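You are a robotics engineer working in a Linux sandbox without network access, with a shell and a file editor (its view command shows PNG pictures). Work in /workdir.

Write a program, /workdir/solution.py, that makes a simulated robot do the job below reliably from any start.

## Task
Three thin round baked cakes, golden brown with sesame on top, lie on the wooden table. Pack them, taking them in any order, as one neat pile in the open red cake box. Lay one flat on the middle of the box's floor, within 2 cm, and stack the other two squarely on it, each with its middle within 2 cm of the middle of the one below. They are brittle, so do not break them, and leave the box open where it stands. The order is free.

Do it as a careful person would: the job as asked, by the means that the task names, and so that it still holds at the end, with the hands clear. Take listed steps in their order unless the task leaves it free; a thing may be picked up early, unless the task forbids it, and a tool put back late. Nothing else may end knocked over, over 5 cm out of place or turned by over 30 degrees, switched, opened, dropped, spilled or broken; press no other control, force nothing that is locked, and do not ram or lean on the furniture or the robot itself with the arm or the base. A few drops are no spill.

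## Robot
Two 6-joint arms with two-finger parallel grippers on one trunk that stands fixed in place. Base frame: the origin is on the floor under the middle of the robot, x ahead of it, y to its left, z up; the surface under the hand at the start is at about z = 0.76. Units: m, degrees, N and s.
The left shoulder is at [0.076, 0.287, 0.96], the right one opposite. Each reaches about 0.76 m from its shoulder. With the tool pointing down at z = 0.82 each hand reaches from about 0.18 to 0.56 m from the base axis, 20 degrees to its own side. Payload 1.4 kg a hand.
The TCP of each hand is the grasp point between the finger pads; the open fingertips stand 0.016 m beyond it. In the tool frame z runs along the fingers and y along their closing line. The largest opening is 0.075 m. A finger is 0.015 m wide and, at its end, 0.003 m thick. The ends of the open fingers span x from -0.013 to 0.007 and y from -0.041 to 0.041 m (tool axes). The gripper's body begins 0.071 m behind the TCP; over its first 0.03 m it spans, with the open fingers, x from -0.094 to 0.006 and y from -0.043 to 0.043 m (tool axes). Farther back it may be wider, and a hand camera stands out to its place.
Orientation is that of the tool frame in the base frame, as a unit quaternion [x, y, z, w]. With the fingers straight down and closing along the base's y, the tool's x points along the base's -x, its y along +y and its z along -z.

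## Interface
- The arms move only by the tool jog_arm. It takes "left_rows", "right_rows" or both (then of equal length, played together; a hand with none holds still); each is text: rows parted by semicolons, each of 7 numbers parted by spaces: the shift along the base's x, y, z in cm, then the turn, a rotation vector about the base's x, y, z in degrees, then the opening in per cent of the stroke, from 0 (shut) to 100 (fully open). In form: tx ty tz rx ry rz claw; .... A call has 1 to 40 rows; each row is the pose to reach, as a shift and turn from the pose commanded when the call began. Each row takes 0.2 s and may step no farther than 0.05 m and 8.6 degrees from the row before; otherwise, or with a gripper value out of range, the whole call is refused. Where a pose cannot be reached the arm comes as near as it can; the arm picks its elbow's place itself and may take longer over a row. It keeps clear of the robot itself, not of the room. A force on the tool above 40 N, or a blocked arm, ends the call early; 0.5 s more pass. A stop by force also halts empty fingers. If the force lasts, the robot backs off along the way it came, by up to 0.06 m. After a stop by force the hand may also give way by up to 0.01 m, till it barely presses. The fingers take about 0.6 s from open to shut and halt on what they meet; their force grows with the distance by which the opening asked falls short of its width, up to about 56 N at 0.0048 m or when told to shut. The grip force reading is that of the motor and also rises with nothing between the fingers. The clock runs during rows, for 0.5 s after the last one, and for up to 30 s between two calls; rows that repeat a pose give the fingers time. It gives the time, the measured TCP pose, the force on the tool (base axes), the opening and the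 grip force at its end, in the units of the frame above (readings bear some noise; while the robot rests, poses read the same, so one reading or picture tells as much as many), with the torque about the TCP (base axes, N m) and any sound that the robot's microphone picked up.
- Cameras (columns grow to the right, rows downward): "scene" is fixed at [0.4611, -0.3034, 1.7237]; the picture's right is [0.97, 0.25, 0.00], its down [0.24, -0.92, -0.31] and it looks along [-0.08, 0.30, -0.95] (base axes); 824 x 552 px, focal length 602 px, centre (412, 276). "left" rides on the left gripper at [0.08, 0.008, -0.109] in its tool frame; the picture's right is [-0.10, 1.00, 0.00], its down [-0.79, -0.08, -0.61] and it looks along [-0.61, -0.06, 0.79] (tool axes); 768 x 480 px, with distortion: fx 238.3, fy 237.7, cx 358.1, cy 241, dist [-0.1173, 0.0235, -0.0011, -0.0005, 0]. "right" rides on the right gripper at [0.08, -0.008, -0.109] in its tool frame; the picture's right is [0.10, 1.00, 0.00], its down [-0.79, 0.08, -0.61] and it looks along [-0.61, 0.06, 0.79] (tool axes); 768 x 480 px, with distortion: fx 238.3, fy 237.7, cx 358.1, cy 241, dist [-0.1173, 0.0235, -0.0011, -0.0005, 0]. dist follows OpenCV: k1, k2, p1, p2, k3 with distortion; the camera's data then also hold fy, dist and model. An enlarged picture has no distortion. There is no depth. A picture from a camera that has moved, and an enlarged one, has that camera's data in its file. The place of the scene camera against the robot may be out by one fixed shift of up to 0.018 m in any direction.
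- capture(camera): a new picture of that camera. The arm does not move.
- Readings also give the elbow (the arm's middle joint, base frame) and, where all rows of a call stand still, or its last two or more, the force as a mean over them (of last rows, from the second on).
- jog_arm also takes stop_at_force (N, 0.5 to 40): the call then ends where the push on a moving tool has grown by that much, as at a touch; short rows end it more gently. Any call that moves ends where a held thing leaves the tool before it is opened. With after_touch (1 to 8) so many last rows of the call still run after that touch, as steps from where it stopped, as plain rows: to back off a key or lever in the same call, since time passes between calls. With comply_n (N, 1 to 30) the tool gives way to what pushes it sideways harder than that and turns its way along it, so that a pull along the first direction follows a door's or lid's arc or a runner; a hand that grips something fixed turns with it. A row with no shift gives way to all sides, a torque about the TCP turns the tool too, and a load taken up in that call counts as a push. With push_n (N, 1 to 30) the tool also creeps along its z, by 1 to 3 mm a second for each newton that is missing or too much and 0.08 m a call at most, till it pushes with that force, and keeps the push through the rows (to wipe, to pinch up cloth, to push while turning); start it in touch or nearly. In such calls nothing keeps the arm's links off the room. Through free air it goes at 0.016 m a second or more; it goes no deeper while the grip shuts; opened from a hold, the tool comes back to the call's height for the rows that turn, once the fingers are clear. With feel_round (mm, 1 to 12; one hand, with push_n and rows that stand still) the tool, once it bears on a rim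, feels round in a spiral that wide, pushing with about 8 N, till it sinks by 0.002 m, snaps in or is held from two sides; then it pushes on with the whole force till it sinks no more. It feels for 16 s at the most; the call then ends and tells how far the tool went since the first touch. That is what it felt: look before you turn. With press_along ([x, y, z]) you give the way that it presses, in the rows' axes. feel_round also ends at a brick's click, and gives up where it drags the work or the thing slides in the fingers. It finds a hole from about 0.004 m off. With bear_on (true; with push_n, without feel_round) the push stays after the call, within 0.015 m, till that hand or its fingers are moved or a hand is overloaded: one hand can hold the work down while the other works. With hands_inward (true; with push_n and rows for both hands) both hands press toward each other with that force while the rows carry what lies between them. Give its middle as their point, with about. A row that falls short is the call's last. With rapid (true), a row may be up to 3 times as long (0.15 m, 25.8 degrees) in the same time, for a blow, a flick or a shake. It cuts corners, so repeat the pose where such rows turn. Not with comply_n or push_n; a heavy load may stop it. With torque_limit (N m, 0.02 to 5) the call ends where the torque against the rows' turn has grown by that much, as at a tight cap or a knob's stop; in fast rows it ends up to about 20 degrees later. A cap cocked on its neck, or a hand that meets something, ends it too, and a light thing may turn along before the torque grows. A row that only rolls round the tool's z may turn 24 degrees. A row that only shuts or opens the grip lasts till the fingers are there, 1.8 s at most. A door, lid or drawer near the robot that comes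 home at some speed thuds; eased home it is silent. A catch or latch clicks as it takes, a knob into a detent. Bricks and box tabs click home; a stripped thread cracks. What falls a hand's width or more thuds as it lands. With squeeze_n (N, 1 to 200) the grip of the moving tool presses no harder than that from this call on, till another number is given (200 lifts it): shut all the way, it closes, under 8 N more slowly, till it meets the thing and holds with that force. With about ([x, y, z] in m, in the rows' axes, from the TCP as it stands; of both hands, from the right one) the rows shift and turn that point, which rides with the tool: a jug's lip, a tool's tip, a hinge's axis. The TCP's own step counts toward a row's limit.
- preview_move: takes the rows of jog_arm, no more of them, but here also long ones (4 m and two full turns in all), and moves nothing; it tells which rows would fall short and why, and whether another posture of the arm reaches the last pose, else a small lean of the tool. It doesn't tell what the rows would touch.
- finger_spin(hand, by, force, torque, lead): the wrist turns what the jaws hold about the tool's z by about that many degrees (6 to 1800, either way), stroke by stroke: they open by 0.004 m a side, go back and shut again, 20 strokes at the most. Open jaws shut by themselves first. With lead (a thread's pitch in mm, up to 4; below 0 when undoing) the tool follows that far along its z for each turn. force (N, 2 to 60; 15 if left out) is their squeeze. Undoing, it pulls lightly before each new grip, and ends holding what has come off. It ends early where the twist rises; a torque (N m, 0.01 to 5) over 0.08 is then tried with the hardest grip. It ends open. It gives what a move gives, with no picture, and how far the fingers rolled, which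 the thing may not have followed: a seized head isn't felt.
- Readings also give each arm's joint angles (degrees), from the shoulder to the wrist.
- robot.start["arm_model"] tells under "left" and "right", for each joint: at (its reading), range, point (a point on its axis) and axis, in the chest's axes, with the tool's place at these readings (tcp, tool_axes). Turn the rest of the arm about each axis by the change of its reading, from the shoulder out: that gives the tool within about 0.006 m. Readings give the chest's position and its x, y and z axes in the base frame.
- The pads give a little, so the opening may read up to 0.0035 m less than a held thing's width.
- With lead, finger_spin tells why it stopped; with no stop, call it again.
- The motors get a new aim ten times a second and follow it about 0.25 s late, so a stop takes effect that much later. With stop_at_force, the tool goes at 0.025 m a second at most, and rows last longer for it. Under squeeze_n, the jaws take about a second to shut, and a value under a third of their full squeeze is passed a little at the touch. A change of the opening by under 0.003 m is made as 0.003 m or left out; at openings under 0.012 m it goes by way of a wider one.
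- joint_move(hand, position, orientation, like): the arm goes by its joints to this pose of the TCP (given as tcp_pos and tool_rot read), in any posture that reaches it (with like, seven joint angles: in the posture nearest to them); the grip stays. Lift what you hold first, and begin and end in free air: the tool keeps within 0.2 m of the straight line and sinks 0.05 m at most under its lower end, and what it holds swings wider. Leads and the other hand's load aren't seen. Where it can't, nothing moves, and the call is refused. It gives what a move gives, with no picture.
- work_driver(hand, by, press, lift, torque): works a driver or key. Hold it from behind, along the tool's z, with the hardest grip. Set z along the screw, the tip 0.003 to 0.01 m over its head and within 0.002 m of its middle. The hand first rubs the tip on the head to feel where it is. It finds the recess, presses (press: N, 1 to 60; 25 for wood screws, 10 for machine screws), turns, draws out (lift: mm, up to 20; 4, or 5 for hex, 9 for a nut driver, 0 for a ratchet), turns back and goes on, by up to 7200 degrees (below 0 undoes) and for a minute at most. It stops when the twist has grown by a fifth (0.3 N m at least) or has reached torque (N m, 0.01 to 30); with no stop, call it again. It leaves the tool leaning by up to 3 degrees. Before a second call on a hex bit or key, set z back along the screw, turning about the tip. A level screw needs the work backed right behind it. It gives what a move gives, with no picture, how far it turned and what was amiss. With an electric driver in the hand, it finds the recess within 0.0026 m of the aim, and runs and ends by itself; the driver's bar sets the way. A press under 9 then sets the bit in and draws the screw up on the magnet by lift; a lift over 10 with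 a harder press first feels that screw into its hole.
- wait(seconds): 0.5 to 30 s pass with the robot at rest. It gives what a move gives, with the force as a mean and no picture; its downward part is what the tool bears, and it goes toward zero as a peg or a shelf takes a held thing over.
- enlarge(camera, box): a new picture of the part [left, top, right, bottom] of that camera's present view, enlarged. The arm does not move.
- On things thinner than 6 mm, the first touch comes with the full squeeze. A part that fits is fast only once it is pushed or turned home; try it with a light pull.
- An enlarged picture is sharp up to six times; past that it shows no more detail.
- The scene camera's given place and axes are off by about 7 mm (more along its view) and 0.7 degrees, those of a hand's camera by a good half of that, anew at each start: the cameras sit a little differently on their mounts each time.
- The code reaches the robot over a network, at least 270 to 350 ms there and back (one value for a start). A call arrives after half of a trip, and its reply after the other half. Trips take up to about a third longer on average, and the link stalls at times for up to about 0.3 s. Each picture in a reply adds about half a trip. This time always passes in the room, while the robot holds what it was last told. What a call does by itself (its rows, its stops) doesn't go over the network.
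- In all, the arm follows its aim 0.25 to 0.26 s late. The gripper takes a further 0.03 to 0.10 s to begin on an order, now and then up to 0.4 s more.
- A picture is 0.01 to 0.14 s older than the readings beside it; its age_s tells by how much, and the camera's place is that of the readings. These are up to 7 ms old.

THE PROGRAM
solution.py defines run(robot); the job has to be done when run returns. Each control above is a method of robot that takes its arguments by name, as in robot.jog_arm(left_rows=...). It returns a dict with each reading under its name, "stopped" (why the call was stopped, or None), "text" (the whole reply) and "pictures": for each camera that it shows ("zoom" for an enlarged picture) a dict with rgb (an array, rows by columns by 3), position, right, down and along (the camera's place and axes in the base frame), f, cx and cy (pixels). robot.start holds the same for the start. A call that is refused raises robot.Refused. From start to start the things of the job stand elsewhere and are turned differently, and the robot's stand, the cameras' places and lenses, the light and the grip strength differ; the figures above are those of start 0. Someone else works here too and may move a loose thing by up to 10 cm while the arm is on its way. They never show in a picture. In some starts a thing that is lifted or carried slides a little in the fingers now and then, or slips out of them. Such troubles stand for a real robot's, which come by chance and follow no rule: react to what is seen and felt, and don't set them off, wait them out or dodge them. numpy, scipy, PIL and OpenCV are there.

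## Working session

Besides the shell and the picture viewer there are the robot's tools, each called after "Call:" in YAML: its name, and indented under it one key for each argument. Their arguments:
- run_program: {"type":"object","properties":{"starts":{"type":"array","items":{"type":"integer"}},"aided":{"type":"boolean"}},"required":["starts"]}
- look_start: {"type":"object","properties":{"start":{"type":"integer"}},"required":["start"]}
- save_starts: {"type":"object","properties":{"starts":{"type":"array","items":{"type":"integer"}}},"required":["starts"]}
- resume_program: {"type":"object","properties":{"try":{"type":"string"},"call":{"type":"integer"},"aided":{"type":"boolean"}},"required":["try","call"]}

Start 0 reads:
t: 0.0
left_tcp_pos: [0.2514, 0.1086, 1.022]
left_tool_rot: [0.001, 1.0, -0.004, 0.004]
left_ft_force: [0.4, 1.1, 0.3]
left_torque: [-0.02, 0.01, -0.05]
left_gripper_width: 0.075
left_finger_force: 0.2
left_joint angles: [39.0, 6.9, 0.0, 87.6, 84.9, 89.8, 38.9]
left_elbow: [0.1, 0.2671, 1.2222]
right_tcp_pos: [0.3426, -0.1936, 0.9661]
right_tool_rot: [0.0, 1.0, 0.003, -0.002]
right_ft_force: [-0.5, 0.0, -0.1]
right_torque: [0.01, -0.01, 0.02]
right_gripper_width: 0.075
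right_finger_force: 0.1
right_joint angles: [17.9, 15.8, 0.0, 89.8, 74.5, 89.6, 17.8]
right_elbow: [0.1471, -0.272, 1.2141]
chest position: [0.0001, 0.0, 0.9602]
chest axes: [[1.0, -0.0002, 0.0], [0.0002, 1.0, 0.0], [0.0, 0.0, 1.0]]
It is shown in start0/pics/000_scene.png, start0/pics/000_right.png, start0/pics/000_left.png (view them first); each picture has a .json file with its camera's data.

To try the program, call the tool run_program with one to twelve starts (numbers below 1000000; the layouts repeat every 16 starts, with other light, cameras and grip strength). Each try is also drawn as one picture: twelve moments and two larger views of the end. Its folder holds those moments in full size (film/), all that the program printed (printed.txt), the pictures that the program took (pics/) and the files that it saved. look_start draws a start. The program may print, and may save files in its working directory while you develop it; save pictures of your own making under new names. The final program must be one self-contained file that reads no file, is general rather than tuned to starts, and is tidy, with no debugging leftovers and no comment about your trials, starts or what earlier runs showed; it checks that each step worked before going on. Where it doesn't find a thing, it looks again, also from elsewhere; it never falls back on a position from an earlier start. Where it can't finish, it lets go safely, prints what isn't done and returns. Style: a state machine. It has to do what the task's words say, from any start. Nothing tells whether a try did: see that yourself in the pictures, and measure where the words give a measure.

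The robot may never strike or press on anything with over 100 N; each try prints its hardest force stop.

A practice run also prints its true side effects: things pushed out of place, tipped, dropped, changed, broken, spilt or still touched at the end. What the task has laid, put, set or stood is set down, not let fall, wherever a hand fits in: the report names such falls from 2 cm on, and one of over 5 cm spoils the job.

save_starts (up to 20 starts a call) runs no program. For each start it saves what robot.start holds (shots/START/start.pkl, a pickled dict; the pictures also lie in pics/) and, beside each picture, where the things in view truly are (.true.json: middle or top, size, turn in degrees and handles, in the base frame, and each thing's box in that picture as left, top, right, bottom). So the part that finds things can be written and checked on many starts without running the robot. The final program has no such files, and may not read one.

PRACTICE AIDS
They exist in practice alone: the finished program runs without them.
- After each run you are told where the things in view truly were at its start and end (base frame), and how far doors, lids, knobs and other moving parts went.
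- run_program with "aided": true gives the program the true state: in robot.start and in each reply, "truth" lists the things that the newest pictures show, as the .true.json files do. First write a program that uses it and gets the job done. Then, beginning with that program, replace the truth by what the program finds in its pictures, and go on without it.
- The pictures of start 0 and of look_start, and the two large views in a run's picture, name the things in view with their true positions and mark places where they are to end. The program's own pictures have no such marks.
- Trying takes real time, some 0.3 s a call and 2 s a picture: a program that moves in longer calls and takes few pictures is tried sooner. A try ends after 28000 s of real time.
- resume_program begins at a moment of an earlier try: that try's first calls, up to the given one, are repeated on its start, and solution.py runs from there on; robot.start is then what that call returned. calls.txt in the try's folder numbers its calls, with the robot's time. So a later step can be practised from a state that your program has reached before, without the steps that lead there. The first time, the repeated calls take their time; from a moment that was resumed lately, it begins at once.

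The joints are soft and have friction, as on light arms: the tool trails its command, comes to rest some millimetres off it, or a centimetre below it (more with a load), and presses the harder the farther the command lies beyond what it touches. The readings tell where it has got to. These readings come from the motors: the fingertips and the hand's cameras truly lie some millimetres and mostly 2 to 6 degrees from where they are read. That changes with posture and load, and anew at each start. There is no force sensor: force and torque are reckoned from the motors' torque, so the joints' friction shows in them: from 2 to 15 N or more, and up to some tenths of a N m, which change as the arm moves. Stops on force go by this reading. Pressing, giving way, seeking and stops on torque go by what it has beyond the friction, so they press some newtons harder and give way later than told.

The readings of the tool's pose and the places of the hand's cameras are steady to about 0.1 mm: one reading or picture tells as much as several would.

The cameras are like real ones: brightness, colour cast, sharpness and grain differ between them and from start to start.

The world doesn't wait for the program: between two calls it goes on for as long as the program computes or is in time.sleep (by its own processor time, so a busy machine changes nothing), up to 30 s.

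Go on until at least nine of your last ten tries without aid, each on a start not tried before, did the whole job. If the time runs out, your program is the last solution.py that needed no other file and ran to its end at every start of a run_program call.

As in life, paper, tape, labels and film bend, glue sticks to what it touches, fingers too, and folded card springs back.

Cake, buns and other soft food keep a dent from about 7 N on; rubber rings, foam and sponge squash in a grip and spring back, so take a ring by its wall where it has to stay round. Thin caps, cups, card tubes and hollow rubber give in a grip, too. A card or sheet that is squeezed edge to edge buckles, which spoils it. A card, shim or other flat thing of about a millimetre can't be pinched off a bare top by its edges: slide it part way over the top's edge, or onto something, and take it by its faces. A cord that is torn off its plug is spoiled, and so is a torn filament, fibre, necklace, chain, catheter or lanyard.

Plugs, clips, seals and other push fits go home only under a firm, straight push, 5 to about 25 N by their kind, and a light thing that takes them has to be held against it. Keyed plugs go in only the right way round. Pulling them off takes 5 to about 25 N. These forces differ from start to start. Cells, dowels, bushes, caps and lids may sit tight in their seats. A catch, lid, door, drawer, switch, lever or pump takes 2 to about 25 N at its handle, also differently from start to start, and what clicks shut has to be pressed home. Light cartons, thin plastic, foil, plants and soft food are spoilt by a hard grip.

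```bash
cd /workdir; ls -laR . | head -50; cat start0/pics/*.json; nproc; python3 -V
```

```text
.:
total 16
drwxr-xr-x  4 agent agent 4096 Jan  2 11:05 .
drwxr-xr-x 22 root  root  4096 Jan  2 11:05 ..
drwxr-xr-x  2 agent agent 4096 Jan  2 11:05 pics
drwxr-xr-x  3 agent agent 4096 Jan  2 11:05 start0

./pics:
total 8
drwxr-xr-x 2 agent agent 4096 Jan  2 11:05 .
drwxr-xr-x 4 agent agent 4096 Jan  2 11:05 ..

./start0:
total 12
drwxr-xr-x 3 agent agent 4096 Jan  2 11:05 .
drwxr-xr-x 4 agent agent 4096 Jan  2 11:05 ..
drwxr-xr-x 2 agent agent 4096 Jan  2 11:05 pics

./start0/pics:
total 1844
drwxr-xr-x 2 agent agent   4096 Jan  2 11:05 .
drwxr-xr-x 3 agent agent   4096 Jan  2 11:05 ..
-rw-r--r-- 1 agent agent    278 Jan  1  1970 000_left.json
-rw-r--r-- 1 agent agent 571055 Jan  1  1970 000_left.png
-rw-r--r-- 1 agent agent    279 Jan  1  1970 000_right.json
-rw-r--r-- 1 agent agent 550237 Jan  1  1970 000_right.png
-rw-r--r-- 1 agent agent    198 Jan  1  1970 000_scene.json
-rw-r--r-- 1 agent agent 740794 Jan  1  1970 000_scene.png
{"position": [0.1698, 0.1174, 1.1302], "right": [0.0996, 0.995, -0.0094], "down": [0.7827, -0.0726, 0.618], "along": [0.6143, -0.0689, -0.7861], "f": 238.3, "cx": 358.1, "cy": 241.0, "fy": 237.7, "dist": [-0.1173, 0.0235, -0.0011, -0.0005, 0], "model": "radial", "age_s": 0.032}{"position": [0.2634, -0.2015, 1.0762], "right": [-0.0966, 0.9953, 0.0058], "down": [0.7887, 0.0729, 0.6103], "along": [0.6071, 0.0635, -0.7921], "f": 238.3, "cx": 358.1, "cy": 241.0, "fy": 237.7, "dist": [-0.1173, 0.0235, -0.0011, -0.0005, 0], "model": "radial", "age_s": 0.017}{"position": [0.4611, -0.3034, 1.7237], "right": [0.9673, 0.2537, 0.0], "down": [0.2408, -0.9181, -0.3149], "along": [-0.0799, 0.3046, -0.9491], "f": 602.4, "cx": 412.0, "cy": 276.0, "age_s": 0.047}2
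Python 3.13.15
```

View /workdir/start0/pics/000_scene.png

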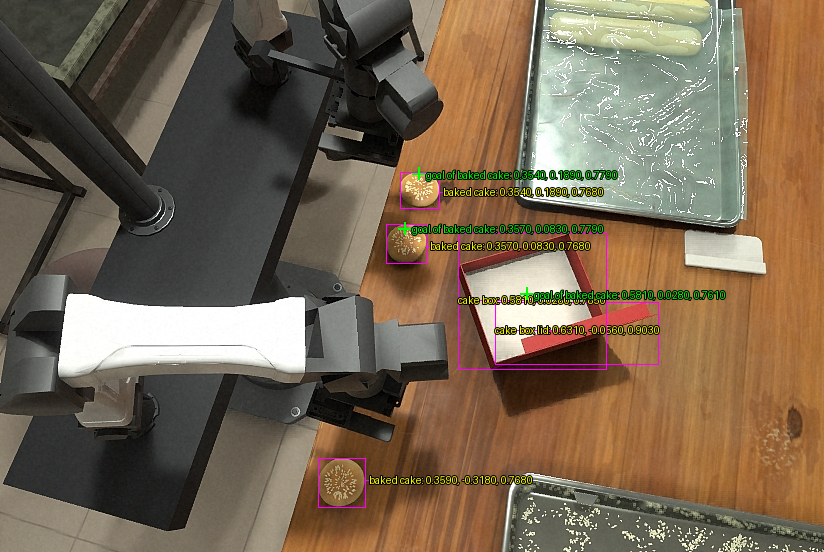

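View /workdir/start0/pics/000_right.png

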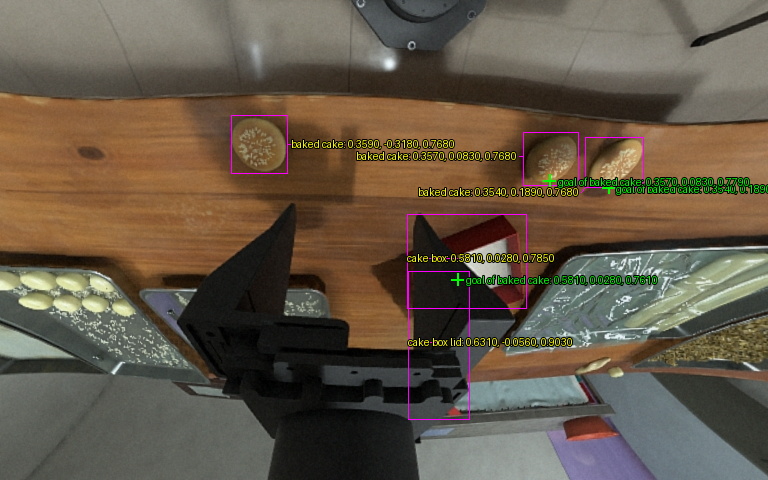

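View /workdir/start0/pics/000_left.png

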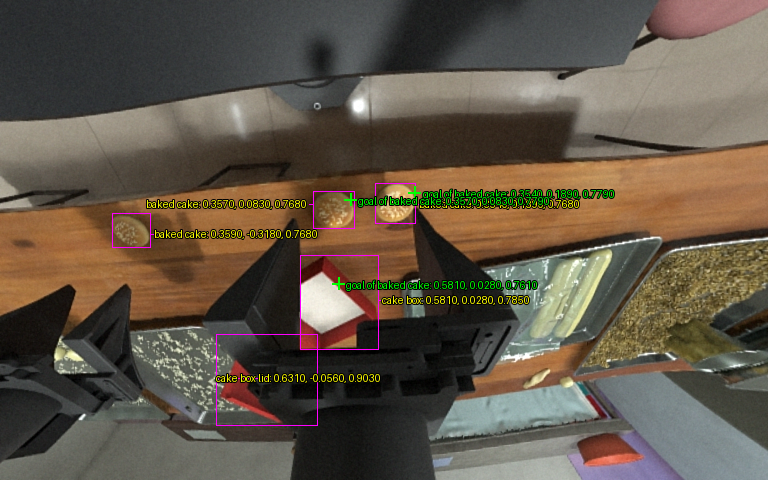

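Call:
save_starts:
  starts: [0,1,2,3,4,5,6,7,8,9,10,11,12,13,14,15]

```text
shots/0: start.pkl, pics/000_scene.true.json, pics/000_right.true.json, pics/000_left.true.json
shots/1: start.pkl, pics/000_scene.true.json, pics/000_right.true.json, pics/000_left.true.json
shots/2: start.pkl, pics/000_scene.true.json, pics/000_right.true.json, pics/000_left.true.json
shots/3: start.pkl, pics/000_scene.true.json, pics/000_right.true.json, pics/000_left.true.json
shots/4: start.pkl, pics/000_scene.true.json, pics/000_right.true.json, pics/000_left.true.json
shots/5: start.pkl, pics/000_scene.true.json, pics/000_right.true.json, pics/000_left.true.json
shots/6: start.pkl, pics/000_scene.true.json, pics/000_right.true.json, pics/000_left.true.json
shots/7: start.pkl, pics/000_scene.true.json, pics/000_right.true.json, pics/000_left.true.json
shots/8: start.pkl, pics/000_scene.true.json, pics/000_right.true.json, pics/000_left.true.json
shots/9: start.pkl, pics/000_scene.true.json, pics/000_right.true.json, pics/000_left.true.json
shots/10: start.pkl, pics/000_scene.true.json, pics/000_right.true.json, pics/000_left.true.json
shots/11: start.pkl, pics/000_scene.true.json, pics/000_right.true.json, pics/000_left.true.json
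shots/12: start.pkl, pics/000_scene.true.json, pics/000_right.true.json, pics/000_left.true.json
shots/13: start.pkl, pics/000_scene.true.json, pics/000_right.true.json, pics/000_left.true.json
shots/14: start.pkl, pics/000_scene.true.json, pics/000_right.true.json, pics/000_left.true.json
shots/15: start.pkl, pics/000_scene.true.json, pics/000_right.true.json, pics/000_left.true.json
```

```bash
cd /workdir; ls -R shots/0; cat shots/0/pics/000_scene.true.json; echo; python3 -c "
import pickle,numpy as np
d=pickle.load(open('shots/0/start.pkl','rb'))
def show(d,i=0):
    for k,v in d.items():
        if isinstance(v,dict):
            print(' '*i,k); show(v,i+2)
        elif isinstance(v,np.ndarray): print(' '*i,k,v.shape,v.dtype, v if v.size<10 else '')
        else: print(' '*i,k,repr(v)[:1500])
show(d)
"; pip list 2>/dev/null
```

```text
shots/0:
pics
start.pkl

shots/0/pics:
000_left.json
000_left.png
000_left.true.json
000_right.json
000_right.png
000_right.true.json
000_scene.json
000_scene.png
000_scene.true.json
{"time_s": 0.0, "things": [{"name": "baked cake", "centre": [0.354, 0.189, 0.768], "size": [0.068, 0.068, 0.016], "yaw": -10.0, "tilt": 0, "foot_top_z": [0.76, 0.776], "box": [400, 172, 439, 208]}, {"name": "cake box", "top": [0.581, 0.028, 0.761], "size": [0.182, 0.162], "yaw": -149.0}, {"name": "baked cake", "centre": [0.357, 0.083, 0.768], "size": [0.068, 0.068, 0.016], "yaw": -22.0, "tilt": 0, "foot_top_z": [0.76, 0.776], "box": [386, 224, 426, 263]}, {"name": "baked cake", "centre": [0.359, -0.318, 0.768], "size": [0.068, 0.068, 0.016], "yaw": -102.0, "tilt": 0, "foot_top_z": [0.76, 0.776], "box": [318, 458, 365, 507]}, {"name": "cake box lid", "centre": [0.631, -0.056, 0.903], "moves": "turns", "axis": [0.86, 0.51, 0.0], "pivot": [0.625, -0.045, 0.81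], "now": 98.1, "shut_open": [0.0, 105.0], "box": [495, 302, 658, 364]}, {"name": "cake box", "centre": [0.581, 0.028, 0.785], "size": [0.19, 0.17, 0.05], "yaw": -149.0, "tilt": 0, "foot_top_z": [0.76, 0.81], "box": [458, 233, 606, 369]}]}
 stopped None
 text 't: 0.0\nleft_tcp_pos: [0.2514, 0.1086, 1.022]\nleft_tool_rot: [0.001, 1.0, -0.004, 0.004]\nleft_ft_force: [0.4, 1.1, 0.3]\nleft_torque: [-0.02, 0.01, -0.05]\nleft_gripper_width: 0.075\nleft_finger_force: 0.2\nleft_joint angles: [39.0, 6.9, 0.0, 87.6, 84.9, 89.8, 38.9]\nleft_elbow: [0.1, 0.2671, 1.2222]\nright_tcp_pos: [0.3426, -0.1936, 0.9661]\nright_tool_rot: [0.0, 1.0, 0.003, -0.002]\nright_ft_force: [-0.5, 0.0, -0.1]\nright_torque: [0.01, -0.01, 0.02]\nright_gripper_width: 0.075\nright_finger_force: 0.1\nright_joint angles: [17.9, 15.8, 0.0, 89.8, 74.5, 89.6, 17.8]\nright_elbow: [0.1471, -0.272, 1.2141]\nchest position: [0.0001, 0.0, 0.9602]\nchest axes: [[1.0, -0.0002, 0.0], [0.0002, 1.0, 0.0], [0.0, 0.0, 1.0]]'
 t 0.0
 left_tcp_pos [0.2514, 0.1086, 1.022]
 left_tool_rot [0.001, 1.0, -0.004, 0.004]
 left_ft_force [0.4, 1.1, 0.3]
 left_torque [-0.02, 0.01, -0.05]
 left_gripper_width 0.075
 left_finger_force 0.2
 left_joint angles [39.0, 6.9, 0.0, 87.6, 84.9, 89.8, 38.9]
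 left_elbow [0.1, 0.2671, 1.2222]
 right_tcp_pos [0.3426, -0.1936, 0.9661]
 right_tool_rot [0.0, 1.0, 0.003, -0.002]
 right_ft_force [-0.5, 0.0, -0.1]
 right_torque [0.01, -0.01, 0.02]
 right_gripper_width 0.075
 right_finger_force 0.1
 right_joint angles [17.9, 15.8, 0.0, 89.8, 74.5, 89.6, 17.8]
 right_elbow [0.1471, -0.272, 1.2141]
 chest position [0.0001, 0.0, 0.9602]
 chest axes [[1.0, -0.0002, 0.0], [0.0002, 1.0, 0.0], [0.0, 0.0, 1.0]]
 pictures
   scene
     position (3,) float64 [ 0.4611 -0.3034  1.7237]
     right (3,) float64 [0.9673 0.2537 0.    ]
     down (3,) float64 [ 0.2408 -0.9181 -0.3149]
     along (3,) float64 [-0.0799  0.3046 -0.9491]
     f 602.4
     cx 412.0
     cy 276.0
     age_s 0.047
     rgb (552, 824, 3) uint8 
   right
     position (3,) float64 [ 0.2634 -0.2015  1.0762]
     right (3,) float64 [-0.0966  0.9953  0.0058]
     down (3,) float64 [0.7887 0.0729 0.6103]
     along (3,) float64 [ 0.6071  0.0635 -0.7921]
     f 238.3
     cx 358.1
     cy 241.0
     fy 237.7
     dist (5,) float64 [-0.1173  0.0235 -0.0011 -0.0005  0.    ]
     model 'radial'
     age_s 0.017
     rgb (480, 768, 3) uint8 
   left
     position (3,) float64 [0.1698 0.1174 1.1302]
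     right (3,) float64 [ 0.0996  0.995  -0.0094]
     down (3,) float64 [ 0.7827 -0.0726  0.618 ]
     along (3,) float64 [ 0.6143 -0.0689 -0.7861]
     f 238.3
     cx 358.1
     cy 241.0
     fy 237.7
     dist (5,) float64 [-0.1173  0.0235 -0.0011 -0.0005  0.    ]
     model 'radial'
     age_s 0.032
     rgb (480, 768, 3) uint8 
 arm_model
   left
     at [39.0, 6.93, 0.0, 87.61, 84.85, 89.81, 38.94]
     range [[-148.0, 173.0], [-88.0, 118.0], [0.0, 0.0], [2.0, 175.0], [-88.0, 88.0], [2.0, 178.0], [-118.0, 118.0]]
     point [[0.06, 0.3, -0.0409], [0.0755, 0.2874, 0.0], [0.0755, 0.2874, 0.0], [0.1003, 0.2673, 0.2621], [0.2938, 0.1107, 0.3025], [0.3251, 0.0853, 0.2289], [0.2946, 0.1099, 0.1932]]
     axis [[0.0, 0.0, -1.0], [0.6293, 0.7772, 0.0], [0.0, 0.0, 0.0], [0.6293, 0.7772, 0.0], [0.6293, 0.7772, 0.0], [0.7771, -0.6292, 0.0106], [-0.0062, 0.0092, 0.9999]]
     slides [False, False, False, False, False, False, False]
     tcp [0.2515, 0.1087, 0.0619]
     tool_axes [[-1.0, 0.0009, -0.0062], [0.001, 1.0, -0.0092], [0.0062, -0.0092, -0.9999]]
   right
     at [17.85, 15.77, 0.0, 89.79, 74.51, 89.59, 17.83]
     range [[-148.0, 173.0], [-88.0, 118.0], [0.0, 0.0], [2.0, 175.0], [-88.0, 88.0], [2.0, 178.0], [-118.0, 118.0]]
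     point [[0.06, -0.3, -0.0409], [0.079, -0.2938, 0.0], [0.079, -0.2938, 0.0], [0.1473, -0.2719, 0.2541], [0.3873, -0.1946, 0.2462], [0.4248, -0.1825, 0.1721], [0.3871, -0.1944, 0.1369]]
     axis [[0.0, 0.0, 1.0], [-0.3065, 0.9519, 0.0], [0.0, 0.0, 0.0], [-0.3065, 0.9519, 0.0], [-0.3065, 0.9519, 0.0], [-0.9519, -0.3065, 0.0011], [-0.0032, 0.0065, -1.0]]
     slides [False, False, False, False, False, False, False]
     tcp [0.3427, -0.1936, 0.006]
     tool_axes [[-1.0, -0.0004, 0.0032], [-0.0004, 1.0, 0.0065], [-0.0032, 0.0065, -1.0]]
```

```bash
cd /workdir; python3 -c "
import json,pickle,numpy as np
for s in range(16):
    print('---',s)
    d=pickle.load(open(f'shots/{s}/start.pkl','rb'))
    print('  L',d['left_tcp_pos'],d['left_tool_rot'],'R',d['right_tcp_pos'],d['right_tool_rot'], 'chest', d['chest position'],'cam',d['pictures']['scene']['position'], d['pictures']['scene']['f'],d['pictures']['scene']['rgb'].shape, d['pictures']['left']['f'])
    seen=set()
    for c in ['scene','left','right']:
        t=json.load(open(f'shots/{s}/pics/000_{c}.true.json'))
        for th in t['things']:
            k=json.dumps({a:b for a,b in th.items() if a!='box'})
            if k in seen: continue
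            seen.add(k)
            print('  ',c,k)
"
python3 -c "
from PIL import Image
for k in range(4):
    im=Image.new('RGB',(824*2,552*2))
    for i in range(4):
        im.paste(Image.open(f'/workdir/shots/{k*4+i}/pics/000_scene.png'),((i%2)*824,(i//2)*552))
    im.save(f'/workdir/pics/m{k}.png')
"
```

```text
--- 0
  L [0.2514, 0.1086, 1.022] [0.001, 1.0, -0.004, 0.004] R [0.3426, -0.1936, 0.9661] [0.0, 1.0, 0.003, -0.002] chest [0.0001, 0.0, 0.9602] cam [ 0.4611 -0.3034  1.7237] 602.4 (552, 824, 3) 238.3
   scene {"name": "baked cake", "centre": [0.354, 0.189, 0.768], "size": [0.068, 0.068, 0.016], "yaw": -10.0, "tilt": 0, "foot_top_z": [0.76, 0.776]}
   scene {"name": "cake box", "top": [0.581, 0.028, 0.761], "size": [0.182, 0.162], "yaw": -149.0}
   scene {"name": "baked cake", "centre": [0.357, 0.083, 0.768], "size": [0.068, 0.068, 0.016], "yaw": -22.0, "tilt": 0, "foot_top_z": [0.76, 0.776]}
   scene {"name": "baked cake", "centre": [0.359, -0.318, 0.768], "size": [0.068, 0.068, 0.016], "yaw": -102.0, "tilt": 0, "foot_top_z": [0.76, 0.776]}
   scene {"name": "cake box lid", "centre": [0.631, -0.056, 0.903], "moves": "turns", "axis": [0.86, 0.51, 0.0], "pivot": [0.625, -0.045, 0.81], "now": 98.1, "shut_open": [0.0, 105.0]}
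   scene {"name": "cake box", "centre": [0.581, 0.028, 0.785], "size": [0.19, 0.17, 0.05], "yaw": -149.0, "tilt": 0, "foot_top_z": [0.76, 0.81]}
--- 1
  L [0.262, 0.0819, 1.004] [0.0, 1.0, 0.0, 0.003] R [0.3432, -0.1949, 0.9662] [0.001, 1.0, 0.004, 0.0] chest [-0.0, 0.0001, 0.96] cam [ 0.7291 -0.1619  2.0489] 715.7 (552, 824, 3) 238.3
   scene {"name": "baked cake", "centre": [0.336, 0.113, 0.768], "size": [0.068, 0.068, 0.016], "yaw": -162.0, "tilt": 0, "foot_top_z": [0.76, 0.776]}
   scene {"name": "cake box", "top": [0.624, -0.047, 0.761], "size": [0.182, 0.162], "yaw": 148.0}
   scene {"name": "baked cake", "centre": [0.327, -0.03, 0.768], "size": [0.068, 0.068, 0.016], "yaw": 143.0, "tilt": 0, "foot_top_z": [0.76, 0.776]}
   scene {"name": "baked cake", "centre": [0.43, -0.221, 0.768], "size": [0.068, 0.068, 0.016], "yaw": -10.0, "tilt": 0, "foot_top_z": [0.76, 0.776]}
   scene {"name": "cake box lid", "centre": [0.572, -0.131, 0.903], "moves": "turns", "axis": [0.85, -0.53, 0.0], "pivot": [0.579, -0.119, 0.81], "now": 98.1, "shut_open": [0.0, 105.0]}
   scene {"name": "cake box", "centre": [0.624, -0.047, 0.785], "size": [0.19, 0.17, 0.05], "yaw": 148.0, "tilt": 0, "foot_top_z": [0.76, 0.81]}
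--- 2
  L [0.3094, 0.1272, 0.9663] [0.001, 1.0, 0.001, 0.003] R [0.3036, -0.137, 0.9669] [0.001, 1.0, 0.006, 0.003] chest [0.0001, 0.0001, 0.9601] cam [ 0.5611 -0.334   1.6985] 676.6 (552, 824, 3) 238.3
   scene {"name": "baked cake", "centre": [0.347, 0.149, 0.768], "size": [0.068, 0.068, 0.016], "yaw": -70.0, "tilt": 0, "foot_top_z": [0.76, 0.776]}
   scene {"name": "cake box", "top": [0.674, 0.049, 0.761], "size": [0.182, 0.162], "yaw": 31.0}
   scene {"name": "baked cake", "centre": [0.421, -0.018, 0.768], "size": [0.068, 0.068, 0.016], "yaw": 135.0, "tilt": 0, "foot_top_z": [0.76, 0.776]}
   scene {"name": "baked cake", "centre": [0.435, -0.217, 0.768], "size": [0.068, 0.068, 0.016], "yaw": -112.0, "tilt": 0, "foot_top_z": [0.76, 0.776]}
   scene {"name": "cake box lid", "centre": [0.623, 0.132, 0.903], "moves": "turns", "axis": [-0.85, -0.52, 0.0], "pivot": [0.63, 0.121, 0.81], "now": 98.1, "shut_open": [0.0, 105.0]}
   scene {"name": "cake box", "centre": [0.674, 0.049, 0.785], "size": [0.19, 0.17, 0.05], "yaw": 31.0, "tilt": 0, "foot_top_z": [0.76, 0.81]}
--- 3
  L [0.3486, 0.1838, 0.9655] [0.0, 1.0, -0.004, -0.001] R [0.2638, -0.0648, 0.9667] [-0.001, 1.0, 0.004, -0.002] chest [0.0001, 0.0001, 0.9599] cam [ 0.5607 -0.4277  2.0337] 758.3 (552, 824, 3) 238.3
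   scene {"name": "baked cake", "centre": [0.305, 0.194, 0.768], "size": [0.068, 0.068, 0.016], "yaw": -58.0, "tilt": 0, "foot_top_z": [0.76, 0.776]}
   scene {"name": "cake box", "top": [0.664, 0.058, 0.761], "size": [0.182, 0.162], "yaw": -54.0}
   scene {"name": "baked cake", "centre": [0.354, 0.075, 0.768], "size": [0.068, 0.068, 0.016], "yaw": 156.0, "tilt": 0, "foot_top_z": [0.76, 0.776]}
   scene {"name": "baked cake", "centre": [0.334, -0.199, 0.768], "size": [0.068, 0.068, 0.016], "yaw": -150.0, "tilt": 0, "foot_top_z": [0.76, 0.776]}
   scene {"name": "cake box", "centre": [0.664, 0.058, 0.785], "size": [0.19, 0.17, 0.05], "yaw": -54.0, "tilt": 0, "foot_top_z": [0.76, 0.81]}
   scene {"name": "cake box lid", "centre": [0.743, 0.115, 0.903], "moves": "turns", "axis": [-0.59, 0.81, 0.0], "pivot": [0.733, 0.108, 0.81], "now": 98.1, "shut_open": [0.0, 105.0]}
--- 4
  L [0.2741, 0.4526, 1.0167] [-0.002, 1.0, 0.007, -0.002] R [0.2842, -0.1737, 1.0302] [0.0, 1.0, 0.004, 0.0] chest [-0.0002, -0.0, 0.9601] cam [ 0.6496 -0.1491  1.7819] 590.4 (552, 824, 3) 238.3
   scene {"name": "baked cake", "centre": [0.475, 0.197, 0.768], "size": [0.068, 0.068, 0.016], "yaw": -98.0, "tilt": 0, "foot_top_z": [0.76, 0.776]}
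   scene {"name": "cake box", "top": [0.674, 0.002, 0.761], "size": [0.182, 0.162], "yaw": -141.0}
   scene {"name": "baked cake", "centre": [0.434, -0.069, 0.768], "size": [0.068, 0.068, 0.016], "yaw": 168.0, "tilt": 0, "foot_top_z": [0.76, 0.776]}
   scene {"name": "baked cake", "centre": [0.367, -0.255, 0.768], "size": [0.068, 0.068, 0.016], "yaw": -178.0, "tilt": 0, "foot_top_z": [0.76, 0.776]}
--- 5
  L [0.2526, 0.0996, 1.0155] [0.003, 1.0, -0.004, -0.003] R [0.2989, -0.1477, 1.0009] [0.0, 1.0, 0.002, -0.001] chest [0.0, 0.0002, 0.9598] cam [ 0.6238 -0.2635  1.6897] 544.6 (552, 824, 3) 238.3
   scene {"name": "baked cake", "centre": [0.368, 0.161, 0.768], "size": [0.068, 0.068, 0.016], "yaw": 95.0, "tilt": 0, "foot_top_z": [0.76, 0.776]}
   scene {"name": "cake box", "top": [0.59, -0.018, 0.761], "size": [0.182, 0.162], "yaw": -44.0}
   scene {"name": "baked cake", "centre": [0.383, 0.036, 0.768], "size": [0.068, 0.068, 0.016], "yaw": 46.0, "tilt": 0, "foot_top_z": [0.76, 0.776]}
   scene {"name": "baked cake", "centre": [0.429, -0.27, 0.768], "size": [0.068, 0.068, 0.016], "yaw": 68.0, "tilt": 0, "foot_top_z": [0.76, 0.776]}
   scene {"name": "cake box", "centre": [0.59, -0.018, 0.785], "size": [0.19, 0.17, 0.05], "yaw": -44.0, "tilt": 0, "foot_top_z": [0.76, 0.81]}
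   scene {"name": "cake box lid", "centre": [0.658, 0.052, 0.903], "moves": "turns", "axis": [-0.72, 0.7, 0.0], "pivot": [0.649, 0.043, 0.81], "now": 98.1, "shut_open": [0.0, 105.0]}
--- 6
  L [0.3201, 0.0918, 0.9674] [0.002, 1.0, -0.004, 0.001] R [0.2972, -0.1521, 0.9972] [0.002, 1.0, 0.003, 0.0] chest [0.0002, -0.0001, 0.96] cam [ 0.5934 -0.0177  1.7345] 466.0 (552, 824, 3) 238.3
   scene {"name": "baked cake", "centre": [0.376, 0.104, 0.768], "size": [0.068, 0.068, 0.016], "yaw": 130.0, "tilt": 0, "foot_top_z": [0.76, 0.776]}
   scene {"name": "cake box", "top": [0.657, -0.033, 0.761], "size": [0.182, 0.162], "yaw": 149.0}
   scene {"name": "baked cake", "centre": [0.344, -0.097, 0.768], "size": [0.068, 0.068, 0.016], "yaw": -26.0, "tilt": 0, "foot_top_z": [0.76, 0.776]}
   scene {"name": "baked cake", "centre": [0.342, -0.228, 0.768], "size": [0.068, 0.068, 0.016], "yaw": 96.0, "tilt": 0, "foot_top_z": [0.76, 0.776]}
   scene {"name": "cake box lid", "centre": [0.606, -0.117, 0.903], "moves": "turns", "axis": [0.85, -0.52, 0.0], "pivot": [0.613, -0.106, 0.81], "now": 98.1, "shut_open": [0.0, 105.0]}
   scene {"name": "cake box", "centre": [0.657, -0.033, 0.785], "size": [0.19, 0.17, 0.05], "yaw": 149.0, "tilt": 0, "foot_top_z": [0.76, 0.81]}
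--- 7
  L [0.2982, 0.1509, 0.9891] [0.002, 1.0, 0.002, 0.001] R [0.2984, -0.1493, 0.9662] [0.001, 1.0, 0.003, 0.0] chest [0.0001, 0.0, 0.96] cam [ 0.5928 -0.0418  1.7503] 515.5 (552, 824, 3) 238.3
   scene {"name": "baked cake", "centre": [0.354, 0.097, 0.768], "size": [0.068, 0.068, 0.016], "yaw": -91.0, "tilt": 0, "foot_top_z": [0.76, 0.776]}
   scene {"name": "cake box", "top": [0.707, 0.018, 0.761], "size": [0.182, 0.162], "yaw": 173.0}
   scene {"name": "baked cake", "centre": [0.328, -0.035, 0.768], "size": [0.068, 0.068, 0.016], "yaw": -9.0, "tilt": 0, "foot_top_z": [0.76, 0.776]}
   scene {"name": "baked cake", "centre": [0.374, -0.135, 0.768], "size": [0.068, 0.068, 0.016], "yaw": 131.0, "tilt": 0, "foot_top_z": [0.76, 0.776]}
   scene {"name": "cake box lid", "centre": [0.696, -0.08, 0.903], "moves": "turns", "axis": [0.99, -0.12, 0.0], "pivot": [0.697, -0.067, 0.81], "now": 98.1, "shut_open": [0.0, 105.0]}
--- 8
  L [0.3068, 0.1333, 0.9663] [0.002, 1.0, 0.002, 0.004] R [0.3176, -0.1022, 0.967] [-0.002, 1.0, 0.0, 0.002] chest [0.0001, -0.0001, 0.9599] cam [ 0.1886 -0.1978  2.0125] 758.3 (552, 824, 3) 238.3
   scene {"name": "baked cake", "centre": [0.343, 0.183, 0.768], "size": [0.068, 0.068, 0.016], "yaw": 3.0, "tilt": 0, "foot_top_z": [0.76, 0.776]}
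   scene {"name": "cake box", "top": [0.571, 0.054, 0.761], "size": [0.182, 0.162], "yaw": -85.0}
   scene {"name": "baked cake", "centre": [0.333, 0.071, 0.768], "size": [0.068, 0.068, 0.016], "yaw": 156.0, "tilt": 0, "foot_top_z": [0.76, 0.776]}
   scene {"name": "baked cake", "centre": [0.477, -0.156, 0.768], "size": [0.068, 0.068, 0.016], "yaw": -106.0, "tilt": 0, "foot_top_z": [0.76, 0.776]}
   scene {"name": "cake box", "centre": [0.571, 0.054, 0.785], "size": [0.19, 0.17, 0.05], "yaw": -85.0, "tilt": 0, "foot_top_z": [0.76, 0.81]}
   scene {"name": "cake box lid", "centre": [0.669, 0.063, 0.903], "moves": "turns", "axis": [-0.09, 1.0, 0.0], "pivot": [0.656, 0.062, 0.81], "now": 98.1, "shut_open": [0.0, 105.0]}
--- 9
  L [0.2923, 0.1604, 0.9921] [0.001, 1.0, -0.005, -0.001] R [0.3123, -0.1182, 0.9671] [-0.001, 1.0, 0.007, 0.004] chest [-0.0001, -0.0001, 0.96] cam [ 0.6182 -0.2695  1.6795] 590.7 (552, 824, 3) 238.3
   scene {"name": "baked cake", "centre": [0.355, 0.094, 0.768], "size": [0.068, 0.068, 0.016], "yaw": 178.0, "tilt": 0, "foot_top_z": [0.76, 0.776]}
   scene {"name": "cake box", "top": [0.674, -0.018, 0.761], "size": [0.182, 0.162], "yaw": -85.0}
   scene {"name": "baked cake", "centre": [0.474, 0.112, 0.768], "size": [0.068, 0.068, 0.016], "yaw": -21.0, "tilt": 0, "foot_top_z": [0.76, 0.776]}
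   scene {"name": "baked cake", "centre": [0.424, -0.181, 0.768], "size": [0.068, 0.068, 0.016], "yaw": -45.0, "tilt": 0, "foot_top_z": [0.76, 0.776]}
   scene {"name": "cake box", "centre": [0.674, -0.018, 0.785], "size": [0.19, 0.17, 0.05], "yaw": -85.0, "tilt": 0, "foot_top_z": [0.76, 0.81]}
--- 10
  L [0.2738, 0.4493, 0.9649] [0.0, 1.0, 0.004, -0.002] R [0.2875, -0.1669, 1.0127] [-0.001, 1.0, 0.005, -0.001] chest [0.0002, -0.0, 0.9601] cam [0.5437 0.0338 1.7806] 612.1 (552, 824, 3) 238.3
   scene {"name": "baked cake", "centre": [0.45, 0.103, 0.768], "size": [0.068, 0.068, 0.016], "yaw": -35.0, "tilt": 0, "foot_top_z": [0.76, 0.776]}
   scene {"name": "cake box", "top": [0.64, -0.002, 0.761], "size": [0.182, 0.162], "yaw": -128.0}
   scene {"name": "baked cake", "centre": [0.385, -0.067, 0.768], "size": [0.068, 0.068, 0.016], "yaw": -163.0, "tilt": 0, "foot_top_z": [0.76, 0.776]}
   scene {"name": "baked cake", "centre": [0.422, -0.165, 0.768], "size": [0.068, 0.068, 0.016], "yaw": 82.0, "tilt": 0, "foot_top_z": [0.76, 0.776]}
--- 11
  L [0.2649, 0.0697, 0.9973] [0.0, 1.0, 0.001, 0.003] R [0.297, -0.1506, 0.9943] [0.001, 1.0, 0.003, -0.002] chest [0.0001, -0.0, 0.9601] cam [ 0.5308 -0.0617  1.7471] 530.7 (552, 824, 3) 238.3
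   scene {"name": "baked cake", "centre": [0.358, 0.097, 0.768], "size": [0.068, 0.068, 0.016], "yaw": -93.0, "tilt": 0, "foot_top_z": [0.76, 0.776]}
   scene {"name": "cake box", "top": [0.629, -0.047, 0.761], "size": [0.182, 0.162], "yaw": -53.0}
   scene {"name": "baked cake", "centre": [0.389, -0.068, 0.768], "size": [0.068, 0.068, 0.016], "yaw": 100.0, "tilt": 0, "foot_top_z": [0.76, 0.776]}
   scene {"name": "baked cake", "centre": [0.422, -0.254, 0.768], "size": [0.068, 0.068, 0.016], "yaw": -41.0, "tilt": 0, "foot_top_z": [0.76, 0.776]}
   scene {"name": "cake box", "centre": [0.629, -0.047, 0.785], "size": [0.19, 0.17, 0.05], "yaw": -53.0, "tilt": 0, "foot_top_z": [0.76, 0.81]}
--- 12
  L [0.3149, 0.1088, 0.967] [0.002, 1.0, -0.003, 0.001] R [0.3624, -0.2091, 0.9664] [0.0, 1.0, 0.005, 0.003] chest [-0.0002, -0.0002, 0.9601] cam [ 0.1616 -0.0793  1.7015] 553.9 (552, 824, 3) 238.3
   scene {"name": "baked cake", "centre": [0.341, 0.121, 0.768], "size": [0.068, 0.068, 0.016], "yaw": 99.0, "tilt": 0, "foot_top_z": [0.76, 0.776]}
   scene {"name": "cake box", "top": [0.643, -0.036, 0.761], "size": [0.182, 0.162], "yaw": 16.0}
   scene {"name": "baked cake", "centre": [0.396, -0.045, 0.768], "size": [0.068, 0.068, 0.016], "yaw": -78.0, "tilt": 0, "foot_top_z": [0.76, 0.776]}
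   scene {"name": "baked cake", "centre": [0.354, -0.197, 0.768], "size": [0.068, 0.068, 0.016], "yaw": 15.0, "tilt": 0, "foot_top_z": [0.76, 0.776]}
   scene {"name": "cake box lid", "centre": [0.616, 0.058, 0.903], "moves": "turns", "axis": [-0.96, -0.28, 0.0], "pivot": [0.619, 0.045, 0.81], "now": 98.1, "shut_open": [0.0, 105.0]}
   scene {"name": "cake box", "centre": [0.643, -0.036, 0.785], "size": [0.19, 0.17, 0.05], "yaw": 16.0, "tilt": 0, "foot_top_z": [0.76, 0.81]}
--- 13
  L [0.3091, 0.1234, 0.967] [0.001, 1.0, -0.004, 0.001] R [0.2542, -0.0959, 1.018] [-0.001, 1.0, 0.004, -0.001] chest [0.0, 0.0, 0.9599] cam [ 0.4585 -0.2681  1.7434] 621.4 (552, 824, 3) 238.3
   scene {"name": "baked cake", "centre": [0.4, 0.175, 0.768], "size": [0.068, 0.068, 0.016], "yaw": 33.0, "tilt": 0, "foot_top_z": [0.76, 0.776]}
   scene {"name": "cake box", "top": [0.646, 0.024, 0.761], "size": [0.182, 0.162], "yaw": 14.0}
   scene {"name": "baked cake", "centre": [0.393, 0.066, 0.768], "size": [0.068, 0.068, 0.016], "yaw": 25.0, "tilt": 0, "foot_top_z": [0.76, 0.776]}
   scene {"name": "baked cake", "centre": [0.356, -0.311, 0.768], "size": [0.068, 0.068, 0.016], "yaw": 131.0, "tilt": 0, "foot_top_z": [0.76, 0.776]}
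   scene {"name": "cake box lid", "centre": [0.622, 0.119, 0.903], "moves": "turns", "axis": [-0.97, -0.25, 0.0], "pivot": [0.625, 0.106, 0.81], "now": 98.1, "shut_open": [0.0, 105.0]}
   scene {"name": "cake box", "centre": [0.646, 0.024, 0.785], "size": [0.19, 0.17, 0.05], "yaw": 14.0, "tilt": 0, "foot_top_z": [0.76, 0.81]}
--- 14
  L [0.3129, 0.1129, 0.967] [0.003, 1.0, -0.004, 0.0] R [0.3406, -0.1979, 0.9662] [0.001, 1.0, 0.003, 0.0] chest [-0.0, -0.0002, 0.9599] cam [ 0.2056 -0.0358  1.6994] 652.1 (552, 824, 3) 238.3
   scene {"name": "baked cake", "centre": [0.334, 0.16, 0.768], "size": [0.068, 0.068, 0.016], "yaw": -28.0, "tilt": 0, "foot_top_z": [0.76, 0.776]}
   scene {"name": "cake box", "top": [0.536, 0.009, 0.761], "size": [0.182, 0.162], "yaw": 146.0}
   scene {"name": "baked cake", "centre": [0.336, -0.057, 0.768], "size": [0.068, 0.068, 0.016], "yaw": 114.0, "tilt": 0, "foot_top_z": [0.76, 0.776]}
   scene {"name": "baked cake", "centre": [0.389, -0.212, 0.768], "size": [0.068, 0.068, 0.016], "yaw": -169.0, "tilt": 0, "foot_top_z": [0.76, 0.776]}
   scene {"name": "cake box lid", "centre": [0.481, -0.072, 0.903], "moves": "turns", "axis": [0.83, -0.56, 0.0], "pivot": [0.488, -0.061, 0.81], "now": 98.1, "shut_open": [0.0, 105.0]}
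   scene {"name": "cake box", "centre": [0.536, 0.009, 0.785], "size": [0.19, 0.17, 0.05], "yaw": 146.0, "tilt": 0, "foot_top_z": [0.76, 0.81]}
--- 15
  L [0.2673, 0.0643, 0.9686] [0.0, 1.0, -0.005, 0.008] R [0.3544, -0.2415, 0.9664] [0.0, 1.0, 0.004, 0.001] chest [0.0001, 0.0001, 0.9601] cam [ 0.6181 -0.3127  1.6977] 603.1 (552, 824, 3) 238.3
   scene {"name": "baked cake", "centre": [0.336, 0.041, 0.768], "size": [0.068, 0.068, 0.016], "yaw": -75.0, "tilt": 0, "foot_top_z": [0.76, 0.776]}
   scene {"name": "cake box", "top": [0.613, -0.016, 0.761], "size": [0.182, 0.162], "yaw": -32.0}
   scene {"name": "baked cake", "centre": [0.377, -0.12, 0.768], "size": [0.068, 0.068, 0.016], "yaw": 75.0, "tilt": 0, "foot_top_z": [0.76, 0.776]}
   scene {"name": "baked cake", "centre": [0.483, -0.283, 0.768], "size": [0.068, 0.068, 0.016], "yaw": -125.0, "tilt": 0, "foot_top_z": [0.76, 0.776]}
   scene {"name": "cake box", "centre": [0.613, -0.016, 0.785], "size": [0.19, 0.17, 0.05], "yaw": -32.0, "tilt": 0, "foot_top_z": [0.76, 0.81]}
   scene {"name": "cake box lid", "centre": [0.665, 0.067, 0.903], "moves": "turns", "axis": [-0.85, 0.53, 0.0], "pivot": [0.658, 0.056, 0.81], "now": 98.1, "shut_open": [0.0, 105.0]}
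```

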